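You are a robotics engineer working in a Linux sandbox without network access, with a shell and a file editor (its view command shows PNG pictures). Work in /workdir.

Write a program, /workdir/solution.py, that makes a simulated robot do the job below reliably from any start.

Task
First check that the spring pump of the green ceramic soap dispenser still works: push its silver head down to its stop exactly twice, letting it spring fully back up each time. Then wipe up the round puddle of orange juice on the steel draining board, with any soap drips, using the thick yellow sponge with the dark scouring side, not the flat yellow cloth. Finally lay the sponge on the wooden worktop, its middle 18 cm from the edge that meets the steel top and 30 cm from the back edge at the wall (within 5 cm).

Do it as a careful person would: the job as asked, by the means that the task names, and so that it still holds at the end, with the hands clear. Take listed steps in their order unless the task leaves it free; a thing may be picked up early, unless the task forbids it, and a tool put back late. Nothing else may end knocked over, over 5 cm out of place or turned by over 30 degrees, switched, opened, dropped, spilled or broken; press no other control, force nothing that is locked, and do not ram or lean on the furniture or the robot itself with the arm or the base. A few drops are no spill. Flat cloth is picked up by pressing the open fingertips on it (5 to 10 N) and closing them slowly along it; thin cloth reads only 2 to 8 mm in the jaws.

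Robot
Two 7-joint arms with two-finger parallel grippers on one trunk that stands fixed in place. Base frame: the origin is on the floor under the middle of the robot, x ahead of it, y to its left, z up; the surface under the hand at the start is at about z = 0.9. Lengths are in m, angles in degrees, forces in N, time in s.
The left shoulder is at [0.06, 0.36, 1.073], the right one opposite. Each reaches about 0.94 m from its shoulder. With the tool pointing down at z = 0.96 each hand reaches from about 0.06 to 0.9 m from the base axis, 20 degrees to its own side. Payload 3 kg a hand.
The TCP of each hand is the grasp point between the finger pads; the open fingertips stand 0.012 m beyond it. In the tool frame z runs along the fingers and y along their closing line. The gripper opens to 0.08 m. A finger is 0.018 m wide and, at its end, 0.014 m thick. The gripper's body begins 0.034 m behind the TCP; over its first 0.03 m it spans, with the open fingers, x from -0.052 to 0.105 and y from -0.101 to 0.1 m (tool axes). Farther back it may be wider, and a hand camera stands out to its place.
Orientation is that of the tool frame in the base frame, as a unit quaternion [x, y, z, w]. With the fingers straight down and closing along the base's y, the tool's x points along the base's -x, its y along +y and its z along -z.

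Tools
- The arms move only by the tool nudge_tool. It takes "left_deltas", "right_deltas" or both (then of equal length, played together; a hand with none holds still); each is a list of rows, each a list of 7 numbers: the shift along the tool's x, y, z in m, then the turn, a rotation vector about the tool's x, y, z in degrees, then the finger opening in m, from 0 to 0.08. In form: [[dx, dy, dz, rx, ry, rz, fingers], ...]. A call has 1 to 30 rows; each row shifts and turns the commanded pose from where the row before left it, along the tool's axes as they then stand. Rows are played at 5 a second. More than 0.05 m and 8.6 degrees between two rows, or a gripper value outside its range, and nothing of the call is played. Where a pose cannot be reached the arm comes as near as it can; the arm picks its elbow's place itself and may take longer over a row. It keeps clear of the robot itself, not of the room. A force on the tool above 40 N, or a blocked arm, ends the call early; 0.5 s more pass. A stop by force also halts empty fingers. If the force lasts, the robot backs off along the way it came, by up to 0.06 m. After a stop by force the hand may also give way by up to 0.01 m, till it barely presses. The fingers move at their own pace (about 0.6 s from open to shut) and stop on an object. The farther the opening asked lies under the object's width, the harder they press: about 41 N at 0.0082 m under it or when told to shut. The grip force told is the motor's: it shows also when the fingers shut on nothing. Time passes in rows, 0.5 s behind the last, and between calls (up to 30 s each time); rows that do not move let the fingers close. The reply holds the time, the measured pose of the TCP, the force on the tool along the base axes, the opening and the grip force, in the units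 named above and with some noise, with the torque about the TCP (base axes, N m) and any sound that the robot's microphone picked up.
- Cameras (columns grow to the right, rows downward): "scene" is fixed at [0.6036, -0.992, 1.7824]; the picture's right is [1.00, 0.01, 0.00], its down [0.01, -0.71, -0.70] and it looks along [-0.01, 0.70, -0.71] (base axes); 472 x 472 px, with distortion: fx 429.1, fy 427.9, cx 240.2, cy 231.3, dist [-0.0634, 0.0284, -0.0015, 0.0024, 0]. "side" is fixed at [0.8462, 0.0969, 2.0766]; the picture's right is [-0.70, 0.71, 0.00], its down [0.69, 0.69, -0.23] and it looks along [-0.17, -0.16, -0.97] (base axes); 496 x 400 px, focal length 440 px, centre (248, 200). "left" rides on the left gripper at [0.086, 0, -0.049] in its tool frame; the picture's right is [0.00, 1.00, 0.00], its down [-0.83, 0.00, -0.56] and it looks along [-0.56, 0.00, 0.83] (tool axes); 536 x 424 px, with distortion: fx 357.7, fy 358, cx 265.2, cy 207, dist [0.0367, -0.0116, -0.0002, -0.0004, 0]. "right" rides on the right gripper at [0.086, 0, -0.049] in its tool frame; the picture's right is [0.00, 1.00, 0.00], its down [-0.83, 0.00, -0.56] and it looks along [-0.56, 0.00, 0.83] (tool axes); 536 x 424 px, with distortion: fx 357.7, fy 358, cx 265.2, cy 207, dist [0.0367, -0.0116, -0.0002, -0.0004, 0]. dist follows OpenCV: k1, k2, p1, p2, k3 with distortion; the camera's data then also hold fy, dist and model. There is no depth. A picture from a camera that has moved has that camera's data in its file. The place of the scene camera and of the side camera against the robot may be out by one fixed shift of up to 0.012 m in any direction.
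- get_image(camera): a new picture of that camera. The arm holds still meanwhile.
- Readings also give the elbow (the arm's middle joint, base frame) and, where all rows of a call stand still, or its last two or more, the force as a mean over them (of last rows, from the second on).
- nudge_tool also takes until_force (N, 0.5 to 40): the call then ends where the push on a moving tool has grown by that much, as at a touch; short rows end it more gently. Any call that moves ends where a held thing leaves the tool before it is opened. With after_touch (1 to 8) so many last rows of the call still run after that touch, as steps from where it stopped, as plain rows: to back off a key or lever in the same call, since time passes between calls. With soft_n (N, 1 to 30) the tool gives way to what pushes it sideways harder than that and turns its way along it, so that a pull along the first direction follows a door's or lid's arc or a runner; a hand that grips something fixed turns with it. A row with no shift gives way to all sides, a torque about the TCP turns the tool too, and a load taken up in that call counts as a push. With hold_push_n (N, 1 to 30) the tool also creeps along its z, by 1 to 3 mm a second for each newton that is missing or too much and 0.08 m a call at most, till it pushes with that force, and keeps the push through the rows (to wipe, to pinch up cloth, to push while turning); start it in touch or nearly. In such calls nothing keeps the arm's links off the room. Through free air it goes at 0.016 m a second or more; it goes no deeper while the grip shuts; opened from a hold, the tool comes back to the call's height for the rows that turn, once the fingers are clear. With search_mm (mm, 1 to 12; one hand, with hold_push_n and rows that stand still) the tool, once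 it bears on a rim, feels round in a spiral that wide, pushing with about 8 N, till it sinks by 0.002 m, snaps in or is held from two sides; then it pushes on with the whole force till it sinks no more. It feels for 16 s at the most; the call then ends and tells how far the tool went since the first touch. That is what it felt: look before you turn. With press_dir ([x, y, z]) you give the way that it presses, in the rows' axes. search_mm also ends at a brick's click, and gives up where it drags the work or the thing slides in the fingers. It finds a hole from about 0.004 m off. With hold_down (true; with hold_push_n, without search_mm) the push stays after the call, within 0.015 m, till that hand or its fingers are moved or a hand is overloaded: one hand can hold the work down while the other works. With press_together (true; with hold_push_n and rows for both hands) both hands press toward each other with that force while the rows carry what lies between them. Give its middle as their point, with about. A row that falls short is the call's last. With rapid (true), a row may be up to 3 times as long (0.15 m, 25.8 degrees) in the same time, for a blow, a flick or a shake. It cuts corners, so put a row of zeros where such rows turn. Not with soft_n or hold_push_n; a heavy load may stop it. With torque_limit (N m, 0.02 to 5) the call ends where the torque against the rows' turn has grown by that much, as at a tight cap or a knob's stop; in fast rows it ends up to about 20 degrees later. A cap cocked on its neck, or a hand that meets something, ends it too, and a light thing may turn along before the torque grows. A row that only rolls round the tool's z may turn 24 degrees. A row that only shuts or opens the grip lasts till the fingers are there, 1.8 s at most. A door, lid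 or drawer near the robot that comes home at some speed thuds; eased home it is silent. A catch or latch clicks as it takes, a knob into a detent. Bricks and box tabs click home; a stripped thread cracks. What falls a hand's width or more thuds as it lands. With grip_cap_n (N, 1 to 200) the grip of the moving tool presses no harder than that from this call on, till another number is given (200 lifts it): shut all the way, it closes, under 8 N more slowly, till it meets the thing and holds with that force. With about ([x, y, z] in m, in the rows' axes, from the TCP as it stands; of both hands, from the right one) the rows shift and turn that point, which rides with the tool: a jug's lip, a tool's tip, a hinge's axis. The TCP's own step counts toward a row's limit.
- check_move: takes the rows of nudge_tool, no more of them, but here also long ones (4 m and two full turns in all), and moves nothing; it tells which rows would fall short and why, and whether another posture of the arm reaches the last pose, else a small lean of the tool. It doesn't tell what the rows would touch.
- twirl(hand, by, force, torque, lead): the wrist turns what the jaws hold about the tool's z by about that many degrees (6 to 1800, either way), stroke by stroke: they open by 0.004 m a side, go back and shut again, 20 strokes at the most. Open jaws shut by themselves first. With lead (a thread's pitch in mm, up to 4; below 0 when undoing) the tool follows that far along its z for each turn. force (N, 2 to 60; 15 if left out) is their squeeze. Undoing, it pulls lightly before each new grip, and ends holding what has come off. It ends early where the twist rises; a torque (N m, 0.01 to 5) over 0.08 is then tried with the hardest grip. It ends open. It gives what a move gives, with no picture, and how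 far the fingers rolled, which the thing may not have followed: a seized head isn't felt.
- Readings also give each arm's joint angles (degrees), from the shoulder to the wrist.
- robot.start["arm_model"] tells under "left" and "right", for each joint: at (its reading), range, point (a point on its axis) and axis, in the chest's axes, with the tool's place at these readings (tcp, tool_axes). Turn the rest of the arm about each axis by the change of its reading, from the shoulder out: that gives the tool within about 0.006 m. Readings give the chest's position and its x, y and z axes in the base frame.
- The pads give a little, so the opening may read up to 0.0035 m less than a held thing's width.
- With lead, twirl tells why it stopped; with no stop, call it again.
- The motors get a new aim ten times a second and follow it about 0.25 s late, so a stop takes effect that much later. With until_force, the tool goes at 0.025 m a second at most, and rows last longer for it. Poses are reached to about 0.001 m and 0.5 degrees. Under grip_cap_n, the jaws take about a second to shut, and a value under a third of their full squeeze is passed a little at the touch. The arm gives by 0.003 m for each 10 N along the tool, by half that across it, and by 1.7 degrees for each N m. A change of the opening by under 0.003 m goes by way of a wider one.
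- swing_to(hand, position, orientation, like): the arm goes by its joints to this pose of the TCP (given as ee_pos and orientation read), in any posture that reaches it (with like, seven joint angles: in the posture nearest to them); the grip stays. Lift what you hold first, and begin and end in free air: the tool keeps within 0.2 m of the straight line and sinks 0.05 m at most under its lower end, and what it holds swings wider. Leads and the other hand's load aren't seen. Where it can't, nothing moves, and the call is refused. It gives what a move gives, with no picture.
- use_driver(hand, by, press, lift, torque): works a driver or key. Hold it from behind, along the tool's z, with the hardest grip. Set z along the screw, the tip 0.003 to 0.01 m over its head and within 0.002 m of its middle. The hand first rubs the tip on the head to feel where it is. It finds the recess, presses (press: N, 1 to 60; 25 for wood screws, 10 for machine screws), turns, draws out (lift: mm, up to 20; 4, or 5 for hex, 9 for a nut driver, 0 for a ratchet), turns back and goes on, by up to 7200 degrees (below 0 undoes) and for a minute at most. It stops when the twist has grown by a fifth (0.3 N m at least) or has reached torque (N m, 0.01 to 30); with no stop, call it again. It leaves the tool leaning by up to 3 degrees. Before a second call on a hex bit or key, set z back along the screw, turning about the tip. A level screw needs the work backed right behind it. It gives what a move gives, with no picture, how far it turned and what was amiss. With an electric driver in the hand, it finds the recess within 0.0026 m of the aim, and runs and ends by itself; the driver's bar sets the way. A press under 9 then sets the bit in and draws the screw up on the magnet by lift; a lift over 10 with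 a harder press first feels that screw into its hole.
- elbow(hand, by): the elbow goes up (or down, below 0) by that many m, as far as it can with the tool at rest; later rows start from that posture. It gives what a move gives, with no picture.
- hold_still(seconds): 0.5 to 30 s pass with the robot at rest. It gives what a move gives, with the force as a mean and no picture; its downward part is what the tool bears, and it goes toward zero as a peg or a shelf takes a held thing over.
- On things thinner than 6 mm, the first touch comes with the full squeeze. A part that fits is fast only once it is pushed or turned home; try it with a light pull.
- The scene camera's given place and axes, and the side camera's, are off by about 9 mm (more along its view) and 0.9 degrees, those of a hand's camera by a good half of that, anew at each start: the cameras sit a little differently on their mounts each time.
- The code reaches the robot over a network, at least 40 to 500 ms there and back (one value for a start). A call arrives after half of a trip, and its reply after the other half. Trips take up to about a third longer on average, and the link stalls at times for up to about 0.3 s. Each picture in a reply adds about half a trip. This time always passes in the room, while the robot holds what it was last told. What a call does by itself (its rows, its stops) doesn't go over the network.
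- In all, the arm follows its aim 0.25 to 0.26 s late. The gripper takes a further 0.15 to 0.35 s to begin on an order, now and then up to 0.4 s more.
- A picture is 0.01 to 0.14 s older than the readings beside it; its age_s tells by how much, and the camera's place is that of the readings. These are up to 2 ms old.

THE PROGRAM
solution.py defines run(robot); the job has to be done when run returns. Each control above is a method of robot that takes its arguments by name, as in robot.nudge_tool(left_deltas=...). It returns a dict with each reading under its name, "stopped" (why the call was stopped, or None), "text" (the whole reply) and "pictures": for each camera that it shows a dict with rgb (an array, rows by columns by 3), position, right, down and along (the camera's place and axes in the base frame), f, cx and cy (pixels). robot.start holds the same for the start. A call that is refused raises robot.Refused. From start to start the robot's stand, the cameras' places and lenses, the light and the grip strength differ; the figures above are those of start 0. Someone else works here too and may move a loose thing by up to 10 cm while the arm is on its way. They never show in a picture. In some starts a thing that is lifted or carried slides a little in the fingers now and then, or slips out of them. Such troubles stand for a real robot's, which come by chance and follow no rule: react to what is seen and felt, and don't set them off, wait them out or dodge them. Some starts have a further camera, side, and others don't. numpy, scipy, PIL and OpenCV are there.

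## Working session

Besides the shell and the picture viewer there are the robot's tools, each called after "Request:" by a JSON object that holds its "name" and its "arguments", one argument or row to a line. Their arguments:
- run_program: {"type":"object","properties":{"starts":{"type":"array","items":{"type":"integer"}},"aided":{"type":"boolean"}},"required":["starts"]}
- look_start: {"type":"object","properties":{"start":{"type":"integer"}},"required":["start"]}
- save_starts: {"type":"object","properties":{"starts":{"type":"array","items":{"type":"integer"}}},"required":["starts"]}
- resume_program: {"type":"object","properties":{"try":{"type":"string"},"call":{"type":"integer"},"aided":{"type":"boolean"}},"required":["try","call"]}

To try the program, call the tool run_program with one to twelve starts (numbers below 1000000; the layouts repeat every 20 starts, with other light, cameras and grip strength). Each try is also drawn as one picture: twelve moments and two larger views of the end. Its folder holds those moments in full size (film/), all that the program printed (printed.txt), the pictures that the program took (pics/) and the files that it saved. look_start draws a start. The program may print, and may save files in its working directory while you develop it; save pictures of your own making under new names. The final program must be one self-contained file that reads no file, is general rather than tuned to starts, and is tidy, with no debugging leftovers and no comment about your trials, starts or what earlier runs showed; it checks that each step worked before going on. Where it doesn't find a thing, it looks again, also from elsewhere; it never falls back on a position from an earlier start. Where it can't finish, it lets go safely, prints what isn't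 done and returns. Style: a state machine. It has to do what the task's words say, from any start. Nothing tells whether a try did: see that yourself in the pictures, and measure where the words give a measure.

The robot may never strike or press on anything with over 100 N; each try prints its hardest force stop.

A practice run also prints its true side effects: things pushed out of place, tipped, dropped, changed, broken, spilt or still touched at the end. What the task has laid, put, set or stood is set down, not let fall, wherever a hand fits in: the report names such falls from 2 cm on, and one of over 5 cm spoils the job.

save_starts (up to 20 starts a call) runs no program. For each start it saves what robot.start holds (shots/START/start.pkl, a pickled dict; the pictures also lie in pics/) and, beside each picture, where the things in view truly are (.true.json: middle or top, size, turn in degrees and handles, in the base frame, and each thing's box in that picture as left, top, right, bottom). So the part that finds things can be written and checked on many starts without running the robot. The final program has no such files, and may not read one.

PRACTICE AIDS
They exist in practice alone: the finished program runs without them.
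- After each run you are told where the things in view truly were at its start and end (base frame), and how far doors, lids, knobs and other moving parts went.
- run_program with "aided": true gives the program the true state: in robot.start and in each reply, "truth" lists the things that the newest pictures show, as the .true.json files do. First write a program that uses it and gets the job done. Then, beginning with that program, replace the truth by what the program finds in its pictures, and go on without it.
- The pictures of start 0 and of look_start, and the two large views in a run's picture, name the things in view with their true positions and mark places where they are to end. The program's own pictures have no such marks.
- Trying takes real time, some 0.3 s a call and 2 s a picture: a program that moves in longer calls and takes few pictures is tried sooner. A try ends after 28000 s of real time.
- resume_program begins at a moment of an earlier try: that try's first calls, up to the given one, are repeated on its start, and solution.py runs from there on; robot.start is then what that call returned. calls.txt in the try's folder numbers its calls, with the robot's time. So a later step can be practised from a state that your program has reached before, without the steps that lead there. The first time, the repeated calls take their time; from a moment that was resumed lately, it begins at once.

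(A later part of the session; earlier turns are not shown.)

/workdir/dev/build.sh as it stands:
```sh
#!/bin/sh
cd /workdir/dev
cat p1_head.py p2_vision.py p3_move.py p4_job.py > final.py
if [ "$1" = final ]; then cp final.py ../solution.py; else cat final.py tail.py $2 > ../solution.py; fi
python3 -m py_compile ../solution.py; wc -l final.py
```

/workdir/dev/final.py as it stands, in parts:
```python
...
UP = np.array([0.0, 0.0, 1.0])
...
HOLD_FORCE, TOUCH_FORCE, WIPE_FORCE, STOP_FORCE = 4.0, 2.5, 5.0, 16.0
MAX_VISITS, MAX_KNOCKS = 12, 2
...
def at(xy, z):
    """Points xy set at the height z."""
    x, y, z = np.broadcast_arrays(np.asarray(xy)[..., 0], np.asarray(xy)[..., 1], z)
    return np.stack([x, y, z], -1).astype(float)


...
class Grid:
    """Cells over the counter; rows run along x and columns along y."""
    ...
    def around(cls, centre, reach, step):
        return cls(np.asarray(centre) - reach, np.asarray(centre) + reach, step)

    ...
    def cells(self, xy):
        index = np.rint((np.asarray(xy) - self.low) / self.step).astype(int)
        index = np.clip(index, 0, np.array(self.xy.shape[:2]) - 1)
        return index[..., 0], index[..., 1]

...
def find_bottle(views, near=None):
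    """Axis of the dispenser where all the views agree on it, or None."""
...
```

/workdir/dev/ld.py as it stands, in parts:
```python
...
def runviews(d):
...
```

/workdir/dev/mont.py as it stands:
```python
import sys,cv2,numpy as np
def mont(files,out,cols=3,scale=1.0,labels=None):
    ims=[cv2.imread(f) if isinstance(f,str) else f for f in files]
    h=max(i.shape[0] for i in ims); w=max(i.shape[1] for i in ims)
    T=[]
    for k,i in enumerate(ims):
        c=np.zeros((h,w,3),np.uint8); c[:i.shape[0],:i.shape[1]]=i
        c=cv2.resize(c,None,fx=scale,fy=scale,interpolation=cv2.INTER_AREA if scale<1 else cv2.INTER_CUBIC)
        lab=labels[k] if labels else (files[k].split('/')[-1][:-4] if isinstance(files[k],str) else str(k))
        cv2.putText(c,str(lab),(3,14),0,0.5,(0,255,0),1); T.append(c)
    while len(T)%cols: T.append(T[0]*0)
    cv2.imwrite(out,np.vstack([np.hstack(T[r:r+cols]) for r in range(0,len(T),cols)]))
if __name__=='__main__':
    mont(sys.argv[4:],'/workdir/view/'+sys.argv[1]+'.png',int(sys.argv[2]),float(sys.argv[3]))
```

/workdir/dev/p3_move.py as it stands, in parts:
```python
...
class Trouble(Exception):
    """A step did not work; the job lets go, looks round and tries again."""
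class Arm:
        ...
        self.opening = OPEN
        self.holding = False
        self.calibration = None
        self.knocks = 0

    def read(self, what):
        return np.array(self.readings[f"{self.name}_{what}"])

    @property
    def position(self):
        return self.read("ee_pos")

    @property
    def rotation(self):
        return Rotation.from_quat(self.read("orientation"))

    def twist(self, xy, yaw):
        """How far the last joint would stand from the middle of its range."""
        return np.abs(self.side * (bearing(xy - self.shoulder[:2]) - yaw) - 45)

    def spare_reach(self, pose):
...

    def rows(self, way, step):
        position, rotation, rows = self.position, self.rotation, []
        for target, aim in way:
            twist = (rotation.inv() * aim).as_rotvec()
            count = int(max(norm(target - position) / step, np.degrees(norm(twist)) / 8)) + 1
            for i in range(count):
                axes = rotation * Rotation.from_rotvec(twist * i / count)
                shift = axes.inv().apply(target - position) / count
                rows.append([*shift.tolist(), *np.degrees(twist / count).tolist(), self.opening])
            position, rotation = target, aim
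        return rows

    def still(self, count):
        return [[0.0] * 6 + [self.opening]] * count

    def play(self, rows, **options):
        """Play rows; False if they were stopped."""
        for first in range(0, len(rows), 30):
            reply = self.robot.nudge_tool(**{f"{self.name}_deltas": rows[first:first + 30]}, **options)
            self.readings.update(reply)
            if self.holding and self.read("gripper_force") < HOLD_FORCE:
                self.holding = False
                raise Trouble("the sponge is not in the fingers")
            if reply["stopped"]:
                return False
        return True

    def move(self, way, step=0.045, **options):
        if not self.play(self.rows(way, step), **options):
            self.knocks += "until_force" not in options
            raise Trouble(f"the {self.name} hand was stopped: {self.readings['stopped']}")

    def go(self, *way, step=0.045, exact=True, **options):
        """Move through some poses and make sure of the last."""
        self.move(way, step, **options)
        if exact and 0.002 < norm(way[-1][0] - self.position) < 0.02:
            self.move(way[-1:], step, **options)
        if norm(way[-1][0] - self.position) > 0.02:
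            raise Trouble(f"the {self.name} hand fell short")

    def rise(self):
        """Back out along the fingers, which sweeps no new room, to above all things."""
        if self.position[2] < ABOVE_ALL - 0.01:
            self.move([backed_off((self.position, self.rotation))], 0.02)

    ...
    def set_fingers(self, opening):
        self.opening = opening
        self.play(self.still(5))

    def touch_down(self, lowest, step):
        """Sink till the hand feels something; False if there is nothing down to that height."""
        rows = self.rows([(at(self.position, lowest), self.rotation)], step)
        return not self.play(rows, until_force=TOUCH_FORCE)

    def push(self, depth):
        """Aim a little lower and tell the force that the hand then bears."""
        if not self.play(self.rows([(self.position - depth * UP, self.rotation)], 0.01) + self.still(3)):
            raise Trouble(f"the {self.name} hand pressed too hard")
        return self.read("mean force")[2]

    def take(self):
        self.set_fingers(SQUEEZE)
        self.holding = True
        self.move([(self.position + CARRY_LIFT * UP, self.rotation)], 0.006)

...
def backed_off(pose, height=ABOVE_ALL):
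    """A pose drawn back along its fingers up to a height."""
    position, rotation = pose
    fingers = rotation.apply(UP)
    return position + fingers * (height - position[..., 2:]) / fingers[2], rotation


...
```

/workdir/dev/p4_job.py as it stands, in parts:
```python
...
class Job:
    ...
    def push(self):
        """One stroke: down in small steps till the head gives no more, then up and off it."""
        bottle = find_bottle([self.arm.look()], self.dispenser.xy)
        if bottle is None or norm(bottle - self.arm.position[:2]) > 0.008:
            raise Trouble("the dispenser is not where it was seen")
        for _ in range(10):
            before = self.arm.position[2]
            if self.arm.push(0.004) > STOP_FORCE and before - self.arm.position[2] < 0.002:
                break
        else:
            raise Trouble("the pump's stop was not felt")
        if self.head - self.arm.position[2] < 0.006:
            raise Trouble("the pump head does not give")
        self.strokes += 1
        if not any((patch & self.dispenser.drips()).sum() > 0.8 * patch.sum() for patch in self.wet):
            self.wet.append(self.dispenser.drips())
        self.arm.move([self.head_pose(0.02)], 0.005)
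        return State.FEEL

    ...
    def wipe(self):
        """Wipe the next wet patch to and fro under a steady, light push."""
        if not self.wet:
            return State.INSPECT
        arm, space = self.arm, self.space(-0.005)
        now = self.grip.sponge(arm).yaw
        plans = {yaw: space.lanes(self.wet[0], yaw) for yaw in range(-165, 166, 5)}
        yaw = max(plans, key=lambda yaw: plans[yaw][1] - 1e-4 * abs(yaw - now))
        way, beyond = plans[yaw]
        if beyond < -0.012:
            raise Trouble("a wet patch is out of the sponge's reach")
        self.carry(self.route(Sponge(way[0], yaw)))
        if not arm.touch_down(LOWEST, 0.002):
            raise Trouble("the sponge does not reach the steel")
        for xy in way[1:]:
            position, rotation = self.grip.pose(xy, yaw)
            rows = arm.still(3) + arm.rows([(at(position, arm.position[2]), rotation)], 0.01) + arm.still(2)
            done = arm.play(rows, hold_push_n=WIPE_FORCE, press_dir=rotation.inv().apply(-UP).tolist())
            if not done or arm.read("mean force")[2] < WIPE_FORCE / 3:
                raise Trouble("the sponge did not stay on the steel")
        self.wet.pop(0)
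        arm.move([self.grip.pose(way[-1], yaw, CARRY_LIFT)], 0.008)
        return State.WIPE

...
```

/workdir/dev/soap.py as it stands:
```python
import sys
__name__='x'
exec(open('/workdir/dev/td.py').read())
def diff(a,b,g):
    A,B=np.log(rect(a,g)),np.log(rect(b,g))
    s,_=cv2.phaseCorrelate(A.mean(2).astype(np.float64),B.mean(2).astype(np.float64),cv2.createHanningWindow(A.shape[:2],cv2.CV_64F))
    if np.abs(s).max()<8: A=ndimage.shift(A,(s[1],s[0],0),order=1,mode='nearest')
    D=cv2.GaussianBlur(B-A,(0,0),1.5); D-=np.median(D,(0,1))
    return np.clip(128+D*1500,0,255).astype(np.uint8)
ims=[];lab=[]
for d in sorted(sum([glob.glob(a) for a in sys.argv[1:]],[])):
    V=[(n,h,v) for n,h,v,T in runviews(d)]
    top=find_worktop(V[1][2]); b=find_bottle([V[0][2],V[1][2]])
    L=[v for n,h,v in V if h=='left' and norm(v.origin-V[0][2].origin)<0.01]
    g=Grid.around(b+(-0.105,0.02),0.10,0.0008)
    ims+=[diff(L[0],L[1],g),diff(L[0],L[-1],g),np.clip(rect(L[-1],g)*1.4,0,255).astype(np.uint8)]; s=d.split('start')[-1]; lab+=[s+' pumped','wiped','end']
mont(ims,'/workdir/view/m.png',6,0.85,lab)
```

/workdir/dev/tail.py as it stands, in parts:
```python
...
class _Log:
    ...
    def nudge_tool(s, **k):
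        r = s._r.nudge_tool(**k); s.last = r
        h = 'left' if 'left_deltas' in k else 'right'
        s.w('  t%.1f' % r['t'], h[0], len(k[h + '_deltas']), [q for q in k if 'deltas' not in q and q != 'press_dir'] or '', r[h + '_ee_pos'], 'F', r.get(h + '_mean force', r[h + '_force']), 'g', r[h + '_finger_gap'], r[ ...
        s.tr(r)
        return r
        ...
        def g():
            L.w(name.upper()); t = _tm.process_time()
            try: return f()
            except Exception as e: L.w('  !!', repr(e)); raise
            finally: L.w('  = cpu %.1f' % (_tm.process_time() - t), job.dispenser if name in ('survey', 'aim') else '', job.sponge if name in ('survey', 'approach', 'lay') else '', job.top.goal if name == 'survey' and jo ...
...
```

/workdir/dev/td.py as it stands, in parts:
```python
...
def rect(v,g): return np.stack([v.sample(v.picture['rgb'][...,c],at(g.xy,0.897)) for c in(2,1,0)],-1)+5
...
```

```bash
cd /workdir/runs; sed -n 11,100p 012_start101/log.txt | cut -c1-210 | grep -v "look\|= cpu" | head -75; echo ------; grep -n -A16 "^GRASP" 012_start102/log.txt | head -48 | cut -c1-260
```

```text
AIM
  t9.2 l 7  [0.3158, 0.461, 1.3464] F [-0.1, 0.1, 0.3] g 0.0799 0.1 J [14, -47, -17, 115, -13, 110, -2] 
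  t11.7 r 8  [0.5467, -0.028, 1.1124] F [0.3, 0.2, 0.5] g 0.0 20.0 J [12, 6, 24, 105, -3, 69, 36] 
FEEL
  t13.9 r 4  [0.5468, -0.0307, 1.0831] F [-0.1, 0.7, 0.0] g 0.0 19.6 J [12, 7, 23, 109, -3, 65, 36] 
  t17.5 r 22 ['until_force'] [0.5463, -0.0304, 1.0744] F [-0.2, -0.3, 0.7] g 0.0 19.4 J [12, 7, 23, 110, -3, 64, 36] stopped in row 14 (right hand): the force on the tool changed by as much as was asked; the co
PUSH
  t19.7 r 4  [0.5464, -0.0306, 1.0729] F [-0.94, -0.82, 4.41] g 0.0 20.0 J [12, 7, 23, 110, -3, 63, 36] 
      truth soap pump ([0.53, -0.03, 1.051], 0.0015, None) 
  t21.4 r 4  [0.5466, -0.0302, 1.0695] F [-1.71, -1.54, 6.21] g 0.0 19.2 J [12, 7, 23, 110, -3, 63, 37] 
      truth soap pump ([0.53, -0.03, 1.048], 0.0048, None) 
  t23.0 r 4  [0.5467, -0.0303, 1.0669] F [-1.87, -1.27, 7.8] g 0.0 19.7 J [12, 8, 23, 110, -4, 62, 37] 
      truth soap pump ([0.53, -0.03, 1.045], 0.0076, None) 
  t24.7 r 4  [0.5464, -0.0305, 1.0632] F [-1.49, -1.74, 9.52] g 0.0 19.4 J [12, 8, 23, 111, -4, 62, 37] 
      truth soap pump ([0.53, -0.03, 1.042], 0.011, None) 
  t26.3 r 4  [0.5463, -0.0305, 1.0606] F [-2.03, -1.47, 10.55] g 0.0 19.1 J [12, 8, 23, 111, -4, 61, 37] 
      truth soap pump ([0.53, -0.03, 1.039], 0.0136, None) 
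  t28.0 r 4  [0.5467, -0.0301, 1.0581] F [-2.9, -2.39, 13.21] g 0.0 19.6 J [12, 8, 23, 111, -4, 61, 37] 
      truth soap pump ([0.53, -0.03, 1.037], 0.016, None) 
  t29.7 r 4  [0.5471, -0.0298, 1.058] F [-4.42, -3.67, 21.84] g 0.0 20.1 J [12, 8, 23, 111, -4, 61, 37] 
  t32.1 r 8  [0.5462, -0.0311, 1.0831] F [-0.3, -0.1, -0.5] g 0.0 19.5 J [12, 7, 23, 109, -3, 65, 36] 
      truth soap pump ([0.53, -0.03, 1.053], -0.0, None) 
FEEL
  t33.1 r 1  [0.5461, -0.0299, 1.0807] F [0.4, 0.0, -0.4] g 0.0 19.2 J [12, 7, 23, 109, -3, 65, 36] 
  t36.2 r 19 ['until_force'] [0.545, -0.0289, 1.0742] F [-0.3, -0.1, 0.6] g 0.0 19.8 J [12, 7, 23, 110, -3, 64, 37] stopped in row 11 (right hand): the force on the tool changed by as much as was asked; the com
PUSH
  t38.5 r 4  [0.545, -0.0291, 1.0729] F [-0.82, -0.9, 4.4] g 0.0 19.5 J [12, 7, 23, 110, -3, 63, 37] 
      truth soap pump ([0.53, -0.03, 1.051], 0.0014, None) 
  t40.1 r 4  [0.5454, -0.0293, 1.0691] F [-2.25, 0.7, 5.82] g 0.0 19.3 J [12, 7, 23, 110, -3, 63, 36] 
      truth soap pump ([0.53, -0.03, 1.048], 0.005, None) 
  t41.8 r 4  [0.5452, -0.0291, 1.0664] F [-0.56, 1.15, 7.42] g 0.0 20.2 J [12, 7, 23, 111, -3, 62, 37] 
      truth soap pump ([0.53, -0.03, 1.045], 0.0078, None) 
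  t43.4 r 4  [0.5452, -0.0291, 1.0636] F [0.05, 0.88, 9.05] g 0.0 20.0 J [12, 8, 23, 111, -4, 62, 37] 
      truth soap pump ([0.53, -0.03, 1.042], 0.0106, None) 
  t45.0 r 4  [0.5454, -0.0292, 1.0602] F [-0.68, 0.5, 10.53] g 0.0 19.5 J [12, 8, 23, 111, -4, 61, 37] 
      truth soap pump ([0.53, -0.03, 1.039], 0.0138, None) 
  t46.2 r 4  [0.5454, -0.0288, 1.0631] F [0.5, -0.7, 8.9] g 0.0065 0.0 J [12, 8, 23, 111, -4, 62, 37] stopped in row 2 (right hand): the force on the tool passed its limit at 40 N (the readings are from after t
      truth soap pump ([0.53, -0.03, 1.042], 0.0109, None) 
  !! Trouble('the right hand pressed too hard')
RECOVER
  t47.8 r 3  [0.5464, -0.029, 1.1092] F [0.2, -0.3, 0.6] g 0.0 0.1 J [12, 6, 23, 106, -3, 68, 36] 
      truth soap pump ([0.53, -0.03, 1.053], -0.0, None) 
  t50.4 r 5  [0.5464, -0.0291, 1.1089] F [-0.01, -0.03, -0.08] g 0.0802 0.1 J [12, 6, 23, 106, -3, 68, 36] 
SURVEY
  t52.9 r 8  [0.3579, -0.1785, 1.3291] F [0.7, 0.9, -0.6] g 0.0802 0.0 J [11, -34, 13, 112, 7, 101, 23] 
  t55.1 l 7  [0.3596, 0.1799, 1.3307] F [0.1, 0.6, -0.4] g 0.0799 0.0 J [18, -33, 8, 111, 4, 101, 26] 
AIM
  t58.7 l 7  [0.32, 0.4614, 1.3469] F [0.8, -0.6, -0.2] g 0.0799 0.1 J [13, -46, -17, 115, -12, 110, -3] 
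  t61.2 r 8  [0.5454, -0.0313, 1.1162] F [-0.4, -1.0, 0.7] g 0.0 19.8 J [12, 6, 24, 105, -2, 70, 36] 
FEEL
  t63.4 r 4  [0.5484, -0.0296, 1.0817] F [0.0, -0.3, -0.9] g 0.0 19.6 J [12, 7, 23, 108, -3, 65, 36] 
  t66.4 r 20 ['until_force'] [0.5487, -0.0298, 1.0742] F [0.0, 0.5, 0.8] g 0.0 19.4 J [12, 8, 23, 109, -4, 64, 36] stopped in row 11 (right hand): the force on the tool changed by as much as was asked; the comm
PUSH
  t68.6 r 4  [0.5487, -0.0298, 1.0727] F [-0.73, -0.49, 4.37] g 0.0 20.0 J [12, 8, 23, 109, -4, 64, 37] 
      truth soap pump ([0.53, -0.03, 1.051], 0.0016, None) 
  t70.2 r 4  [0.5485, -0.0298, 1.0694] F [-1.15, -0.87, 6.14] g 0.0 19.5 J [12, 8, 23, 110, -4, 63, 37] 
      truth soap pump ([0.53, -0.03, 1.048], 0.0049, None) 
  t71.9 r 4  [0.5487, -0.03, 1.0666] F [0.35, -1.45, 7.56] g 0.0 18.9 J [12, 8, 23, 110, -4, 63, 37] 
      truth soap pump ([0.53, -0.03, 1.045], 0.0075, None) 
  t73.5 r 4  [0.549, -0.0298, 1.0637] F [-1.82, -1.49, 9.06] g 0.0 20.1 J [12, 8, 23, 110, -4, 62, 37] 
      truth soap pump ([0.53, -0.03, 1.042], 0.0105, None) 
  t75.2 r 4  [0.5486, -0.0297, 1.0602] F [-0.3, -2.45, 10.78] g 0.0 19.7 J [12, 8, 23, 110, -4, 62, 37] 
      truth soap pump ([0.53, -0.03, 1.039], 0.0139, None) 
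  t76.8 r 4  [0.5489, -0.0294, 1.0581] F [-3.03, -2.78, 15.53] g 0.0 19.4 J [12, 8, 23, 110, -4, 62, 37] 
      truth soap pump ([0.53, -0.03, 1.037], 0.016, None) 
  t78.5 r 4  [0.5493, -0.0292, 1.0581] F [-4.4, -3.46, 21.95] g 0.0 20.0 J [12, 9, 23, 110, -4, 61, 37] 
      truth soap pump ([0.53, -0.029, 1.037], 0.016, None) 
      truth soap dispenser ([0.546, -0.03, 0.96], None, None) 
  t80.9 r 8  [0.5456, -0.0299, 1.0828] F [-0.4, 0.6, 0.1] g 0.0 20.0 J [12, 7, 23, 109, -3, 65, 36] 
      truth soap pump ([0.53, -0.03, 1.053], -0.0, None) 
      truth soap dispenser ([0.545, -0.03, 0.96], None, None) 
FEEL
  t81.9 r 1  [0.5471, -0.03, 1.0811] F [0.2, 0.8, 0.2] g 0.0 19.5 J [12, 7, 23, 108, -4, 65, 37] 
------
71:GRASP
72-  t54.9 l 7  [0.7866, 0.2, 0.9892] F [-0.1, 0.7, 0.8] g 0.0796 0.2 J [-1, 31, 16, 94, -21, 38, -62] 
73-  look left 7
74-  t58.3 l 12 ['until_force'] [0.804, 0.2008, 0.9348] F [0.3, -0.4, -0.1] g 0.0796 0.1 J [0, 38, 15, 90, -23, 35, -62] 
75-  t60.7 l 5  [0.8036, 0.2008, 0.9355] F [-0.38, 0.1, 1.23] g 0.0409 7.0 J [0, 38, 15, 91, -23, 34, -61] stopped in row 2 (left hand): the held thing left the tool; the commanded pose is now the measured one
76-      truth scouring sponge ([0.808, 0.203, 0.923], None, 0.946) [[0.84, 0.161, 0.904], [0.838, 0.246, 0.904], [0.777, 0.244, 0.933], [0.779, 0.16, 0.933]]
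77-  t61.8 l 4  [0.803, 0.201, 0.9415] F [-0.3, 0.0, 0.2] g 0.029 11.2 J [0, 38, 15, 91, -23, 35, -62] stopped in row 3 (left hand): the held thing left the tool; the commanded pose is now the measured one
78-      truth scouring sponge ([0.808, 0.203, 0.927], None, 0.953) [[0.84, 0.162, 0.907], [0.838, 0.246, 0.907], [0.774, 0.24, 0.912], [0.78, 0.161, 0.938]]
79-  !! Trouble('the left hand was stopped: stopped in row 3 (left hand): the held thing left the tool; the commanded pose is now the measured one')
80-  = cpu 0.4   
81-RECOVER
82-  t63.2 l 12 ['until_force'] [0.8031, 0.2007, 0.9379] F [0.2, -0.2, 1.2] g 0.0291 11.4 J [0, 38, 15, 91, -23, 34, -61] stopped in row 4 (left hand): the held thing left the tool; the commanded pose is now the measured one
83-      truth scouring sponge ([0.809, 0.203, 0.924], None, 0.95) [[0.84, 0.161, 0.905], [0.838, 0.246, 0.905], [0.779, 0.244, 0.936], [0.78, 0.161, 0.935]]
84-  t65.2 l 5  [0.8029, 0.2008, 0.9381] F [0.1, -0.01, 0.32] g 0.0798 0.1 J [0, 38, 15, 91, -23, 34, -61] 
85-      truth scouring sponge ([0.807, 0.203, 0.924], None, 0.945) [[0.838, 0.161, 0.905], [0.836, 0.247, 0.905], [0.775, 0.244, 0.914], [0.778, 0.159, 0.933]]
86-  t67.7 l 10  [0.7383, 0.2001, 1.1139] F [0.0, 0.0, -0.3] g 0.0798 0.1 J [-4, 16, 20, 99, -14, 48, -66] 
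87-  = cpu 0.0   
--
99:GRASP
100-  t80.8 l 7  [0.7865, 0.1998, 0.99] F [-0.3, -1.6, -0.1] g 0.0798 0.1 J [0, 31, 15, 94, -20, 37, -63] 
101-  look left 11
102-  t84.4 l 12 ['until_force'] [0.806, 0.2004, 0.9343] F [0.2, 0.1, 0.2] g 0.0798 0.1 J [0, 39, 15, 89, -24, 35, -61] 
103-  t86.8 l 5  [0.806, 0.2008, 0.9357] F [-0.18, -0.01, 1.04] g 0.0405 6.1 J [0, 39, 15, 90, -24, 35, -61] stopped in row 2 (left hand): the held thing left the tool; the commanded pose is now the measured one
104-      truth scouring sponge ([0.81, 0.203, 0.924], None, 0.947) [[0.842, 0.161, 0.904], [0.84, 0.246, 0.914], [0.779, 0.245, 0.934], [0.781, 0.16, 0.933]]
105-  t88.9 l 4  [0.8063, 0.2012, 0.9536] F [-0.2, 0.2, -0.2] g 0.0271 13.9 J [0, 37, 15, 89, -23, 37, -62] 
106-      truth scouring sponge ([0.811, 0.204, 0.939], None, 0.966) [[0.843, 0.163, 0.919], [0.84, 0.247, 0.919], [0.777, 0.24, 0.926], [0.783, 0.162, 0.95]]
107-  = cpu 0.6   
108-HAND_OVER
109-  t98.0 l 30  [0.3826, 0.061, 0.9531] F [-0.2, -0.4, -0.5] g 0.0271 13.6 J [9, -5, 40, 141, -19, 52, 36] 
110-      truth scouring sponge ([0.383, 0.067, 0.939], None, 0.966) [[0.433, 0.077, 0.918], [0.357, 0.112, 0.919], [0.335, 0.052, 0.926], [0.408, 0.023, 0.95]]
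111-  t101.6 l 15  [0.3875, -0.1537, 0.9541] F [0.7, -0.1, -0.4] g 0.0271 13.1 J [27, 32, 42, 98, -34, 77, 65] 
112-      truth scouring sponge ([0.387, -0.148, 0.94], None, 0.967) [[0.435, -0.129, 0.919], [0.353, -0.109, 0.919], [0.342, -0.172, 0.927], [0.419, -0.187, 0.951]]
113-  t104.6 l 19 ['until_force'] [0.3876, -0.1547, 0.9354] F [-0.1, 0.3, 2.0] g 0.0271 13.2 J [27, 34, 41, 98, -35, 75, 66] stopped in row 12 (left hand): the force on the tool changed by as much as was asked; the commanded pose now lies on the row's line, as
114-      truth scouring sponge ([0.387, -0.149, 0.923], None, 0.949) [[0.435, -0.13, 0.903], [0.353, -0.11, 0.903], [0.339, -0.167, 0.935], [0.419, -0.189, 0.933]]
115-  t107.0 l 5  [0.388, -0.1541, 0.9343] F [0.08, 0.03, 0.43] g 0.0799 0.0 J [27, 34, 40, 98, -35, 75, 66] 
--
130:GRASP
131-  t125.5 r 7  [0.4162, -0.156, 0.9857] F [-0.6, 0.4, -0.1] g 0.0802 0.1 J [40, -7, -16, 138, 14, 68, -149] 
132-  look right 15
133-  t129.2 r 13 ['until_force'] [0.3954, -0.1506, 0.9292] F [-0.5, -1.0, -0.2] g 0.0802 0.0 J [41, -3, -14, 144, 17, 58, -150] 
134-  t131.8 r 5  [0.3955, -0.1504, 0.9305] F [-0.22, 0.02, 1.78] g 0.0276 13.9 J [41, -3, -14, 144, 17, 59, -150] 
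135-      truth scouring sponge ([0.387, -0.148, 0.922], None, 0.944) [[0.431, -0.126, 0.905], [0.355, -0.108, 0.905], [0.34, -0.17, 0.905], [0.417, -0.188, 0.905]]
136-  t133.2 r 4  [0.3958, -0.1494, 0.9477] F [-0.1, 0.1, -0.6] g 0.0274 14.2 J [40, -6, -14, 143, 16, 61, -149] 
137-      truth scouring sponge ([0.387, -0.147, 0.938], None, 0.961) [[0.431, -0.125, 0.922], [0.355, -0.107, 0.921], [0.34, -0.169, 0.921], [0.416, -0.187, 0.921]]
138-  = cpu 0.5   
139-WIPE
140-  t138.8 r 19  [0.394, -0.0057, 0.947] F [0.6, -0.7, 0.6] g 0.0274 13.9 J [12, -5, 33, 152, -22, 10, 36] 
141-      truth scouring sponge ([0.402, -0.001, 0.938], None, 0.96) [[0.453, -0.008, 0.921], [0.421, 0.047, 0.921], [0.353, 0.008, 0.921], [0.386, -0.048, 0.921]]
```

```bash
cd /workdir/dev; grep -l "left the tool" ../runs/0*/log.txt; grep -l "passed its limit" ../runs/0*/log.txt; python3 - <<'E'
def rep(a,b):
    global p
    assert p.count(a)==1,(p.count(a),a)
    p=p.replace(a,b)
p=open('p3_move.py').read()
rep('''    def twist(self, xy, yaw):''','''    @property
    def pose(self):
        return self.position, self.rotation

    def twist(self, xy, yaw):''')
a=p.index("    def rows(self, way, step):"); b=p.index("    def go(self, *way")
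p=p[:a]+'''    def rows(self, way, step):
        """Rows that lead through some poses; a pose given again makes a row that stands still."""
        (position, rotation), rows = self.pose, []
        for target, aim in way:
            twist = (rotation.inv() * aim).as_rotvec()
            count = int(max(norm(target - position) / step, np.degrees(norm(twist)) / 8)) + 1
            for i in range(count):
                axes = rotation * Rotation.from_rotvec(twist * i / count)
                row = np.append(axes.inv().apply(target - position), np.degrees(twist)) / count
                rows.append([*row.round(7).tolist(), self.opening])
            position, rotation = target, aim
        return rows

    def play(self, rows, **options):
        """Play rows and tell why they were stopped, or None."""
        for first in range(0, len(rows), 30):
            reply = self.robot.nudge_tool(**{f"{self.name}_deltas": rows[first:first + 30]}, **options)
            self.readings.update(reply)
            if self.holding and self.read("gripper_force") < HOLD_FORCE:
                self.holding = False
                raise Trouble("the sponge is not in the fingers")
            if reply["stopped"]:
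                return reply["stopped"]
        return None

    def follow(self, way, step, **options):
        """Move through some poses; False if the hand met something."""
        for _ in range(MAX_VISITS):
            stopped = self.play(self.rows(way, step), **options)
            if not stopped or "left the tool" not in stopped:
                return not stopped
            # The grip force says that the sponge is still there, so go on from the nearest pose.
            way = way[np.argmin([norm(position - self.position) + 0.1 * (rotation.inv() * self.rotation).magnitude()
                                 for position, rotation in way]):]
        raise Trouble("the sponge keeps slipping")

    def move(self, way, step, **options):
        if not self.follow(way, step, **options):
            self.knocks += "until_force" not in options
            raise Trouble(f"the {self.name} hand was stopped: {self.readings['stopped']}")

'''+p[b:]
rep("backed_off((self.position, self.rotation))","backed_off(self.pose)")
rep("        self.play(self.still(5))\n","        self.follow([self.pose] * 5, 0.01)\n")
rep("""        rows = self.rows([(at(self.position, lowest), self.rotation)], step)
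        return not self.play(rows, until_force=TOUCH_FORCE)
""","""        return not self.follow([(at(self.position, lowest), self.rotation)], step, until_force=TOUCH_FORCE)
""")
a=p.index("    def push(self, depth):"); b=p.index("    def take(self):")
p=p[:a]+'''    def meets_stop(self):
        """Press on by a little, slowly so that a hard stop gives no blow, and tell whether one is met."""
        before = self.position
        if not self.follow([(before - 0.004 * UP, self.rotation)] * 4, 0.0007):
            return True
        return self.read("mean force")[2] > STOP_FORCE and before[2] - self.position[2] < 0.002

'''+p[b:]
open('p3_move.py','w').write(p)
p=open('p4_job.py').read()
a=p.index("        for _ in range(10):\n            before"); b=p.index("        if self.head - self.arm.position[2] < 0.006")
p=p[:a]+'''        if not any(self.arm.meets_stop() for _ in range(10)):
            raise Trouble("the pump's stop was not felt")
'''+p[b:]
rep("""            rows = arm.still(3) + arm.rows([(at(position, arm.position[2]), rotation)], 0.01) + arm.still(2)
            done = arm.play(rows, hold_push_n=WIPE_FORCE, press_dir=rotation.inv().apply(-UP).tolist())
""","""            stroke = [arm.pose] * 3 + [(at(position, arm.position[2]), rotation)] * 3
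            done = arm.follow(stroke, 0.01, hold_push_n=WIPE_FORCE, press_dir=rotation.inv().apply(-UP).tolist())
""")
open('p4_job.py','w').write(p)
E
grep -n "\.move(\|still" p3_move.py p4_job.py | cut -c1-150; sh build.sh dev; for s in 105 106; do sed -n '/## sliding/,/## done/p' ../runs/012_start$s/log.txt | cut -c1-200; done
```

```text
../runs/008_start1021/log.txt
../runs/008_start16/log.txt
../runs/008_start777/log.txt
../runs/012_start102/log.txt
../runs/012_start104/log.txt
../runs/007_start16/log.txt
../runs/012_start101/log.txt
p3_move.py:57:        """Rows that lead through some poses; a pose given again makes a row that stands still."""
p3_move.py:87:            # The grip force says that the sponge is still there, so go on from the nearest pose.
p3_move.py:99:        self.move(way, step, **options)
p3_move.py:101:            self.move(way[-1:], step, **options)
p3_move.py:108:            self.move([backed_off(self.pose)], 0.02)
p3_move.py:137:        self.move([(self.position + CARRY_LIFT * UP, self.rotation)], 0.006)
p4_job.py:151:        self.arm.move([self.head_pose(0.02)], 0.005)
p4_job.py:258:        arm.move([self.grip.pose(way[-1], yaw, CARRY_LIFT)], 0.008)
1010 final.py
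## sliding
  look right 12
      truth scouring sponge ([0.385, -0.152, 0.938], None, 0.96) [[0.43, -0.129, 0.92], [0.353, -0.111, 0.92], [0.338, -0.173, 0.92], [0.415, -0.192, 0.92]]
  t115.8 r 16 ['until_force'] [0.3895, -0.1518, 0.9322] F [-0.6, 0.8, 2.1] g 0.0304 11.0 J [41, -5, -15, 145, 16, 58, -150] stopped in row 11 (right hand): the force on the tool changed by as much as 
      truth scouring sponge ([0.383, -0.15, 0.922], None, 0.944) [[0.429, -0.129, 0.905], [0.351, -0.11, 0.905], [0.336, -0.171, 0.904], [0.414, -0.19, 0.905]]
  t118.2 r 5  [0.3896, -0.1518, 0.932] F [-0.13, -0.31, 0.31] g 0.0801 0.2 J [41, -5, -15, 145, 16, 58, -150] 
      truth scouring sponge ([0.383, -0.15, 0.921], None, 0.942) [[0.432, -0.131, 0.902], [0.35, -0.11, 0.912], [0.335, -0.169, 0.903], [0.417, -0.19, 0.912]]
  t119.7 r 4  [0.3787, -0.1492, 0.9358] F [-0.4, 0.4, -0.2] g 0.0801 0.0 J [42, -7, -14, 146, 16, 58, -149] 
  t122.8 r 5  [0.3788, -0.1492, 0.9362] F [0.07, 0.04, 1.88] g 0.0298 11.3 J [42, -7, -14, 146, 16, 58, -149] 
      truth scouring sponge ([0.383, -0.15, 0.922], None, 0.943) [[0.431, -0.129, 0.903], [0.352, -0.11, 0.905], [0.337, -0.171, 0.905], [0.415, -0.191, 0.903]]
  t124.8 r 4  [0.3786, -0.1498, 0.9536] F [0.5, -0.3, -0.3] g 0.0304 10.4 J [41, -9, -14, 146, 15, 61, -148] 
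      truth scouring sponge ([0.383, -0.151, 0.937], None, 0.96) [[0.43, -0.129, 0.917], [0.351, -0.11, 0.922], [0.336, -0.172, 0.921], [0.414, -0.191, 0.917]]
  t126.2 r 4  [0.3916, -0.1524, 0.9489] F [-0.9, 0.0, -0.3] g 0.0304 10.0 J [41, -6, -15, 144, 15, 61, -149] 
      truth scouring sponge ([0.396, -0.153, 0.932], None, 0.955) [[0.443, -0.132, 0.912], [0.364, -0.113, 0.917], [0.349, -0.175, 0.917], [0.428, -0.194, 0.912]]
  look right 13
## done
## sliding
  look right 12
      truth scouring sponge ([0.403, -0.021, 0.935], None, 0.957) [[0.445, -0.053, 0.917], [0.444, 0.011, 0.917], [0.364, 0.011, 0.917], [0.365, -0.054, 0.917]]
  t109.5 r 15 ['until_force'] [0.3962, -0.0221, 0.9317] F [0.4, -0.3, 2.6] g 0.0301 11.3 J [-30, -12, 78, 151, -18, 17, 66] stopped in row 11 (right hand): the force on the tool changed by as much as 
      truth scouring sponge ([0.404, -0.022, 0.919], None, 0.941) [[0.445, -0.054, 0.901], [0.445, 0.01, 0.901], [0.364, 0.009, 0.902], [0.365, -0.054, 0.902]]
  t111.9 r 5  [0.3957, -0.0224, 0.9315] F [0.28, 0.07, 0.43] g 0.08 0.0 J [-30, -12, 78, 151, -18, 17, 66] 
      truth scouring sponge ([0.403, -0.022, 0.918], None, 0.939) [[0.445, -0.053, 0.909], [0.446, 0.008, 0.899], [0.361, 0.008, 0.909], [0.361, -0.053, 0.9]]
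  t112.9 r 2  [0.3954, -0.0225, 0.931] F [-0.2, 0.4, 0.5] g 0.08 0.0 J [-20, -3, 67, 145, -7, 31, 52] 
  t115.5 r 5  [0.3961, -0.0222, 0.9325] F [-0.06, 0.0, 1.85] g 0.0299 10.5 J [-20, -3, 66, 145, -6, 31, 51] 
      truth scouring sponge ([0.403, -0.022, 0.919], None, 0.941) [[0.444, -0.054, 0.901], [0.444, 0.009, 0.901], [0.363, 0.009, 0.902], [0.363, -0.054, 0.903]]
  t116.9 r 4  [0.3951, -0.022, 0.9495] F [-0.9, 0.2, 0.4] g 0.0299 10.8 J [-17, -8, 64, 145, 2, 34, 46] 
      truth scouring sponge ([0.403, -0.022, 0.935], None, 0.957) [[0.444, -0.054, 0.918], [0.444, 0.01, 0.917], [0.363, 0.01, 0.917], [0.363, -0.054, 0.917]]
  t117.9 r 2  [0.3962, -0.0216, 0.9476] F [0.5, 0.0, 0.0] g 0.0299 10.5 J [-23, -16, 73, 151, -9, 19, 58] 
      truth scouring sponge ([0.407, -0.022, 0.935], None, 0.966) [[0.452, -0.053, 0.93], [0.452, 0.011, 0.929], [0.364, 0.006, 0.943], [0.365, -0.049, 0.943]]
  look right 13
## done
```

```bash
cd /workdir; python3 dev/mont.py a 2 1.0 runs/012_start105/v12.png runs/012_start105/v13.png runs/012_start106/v12.png runs/012_start106/v13.png; cd dev; python3 soap.py '/workdir/runs/012*'
```

```text
(no output)
```

View /workdir/view/a.png

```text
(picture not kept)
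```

View /workdir/view/m.png

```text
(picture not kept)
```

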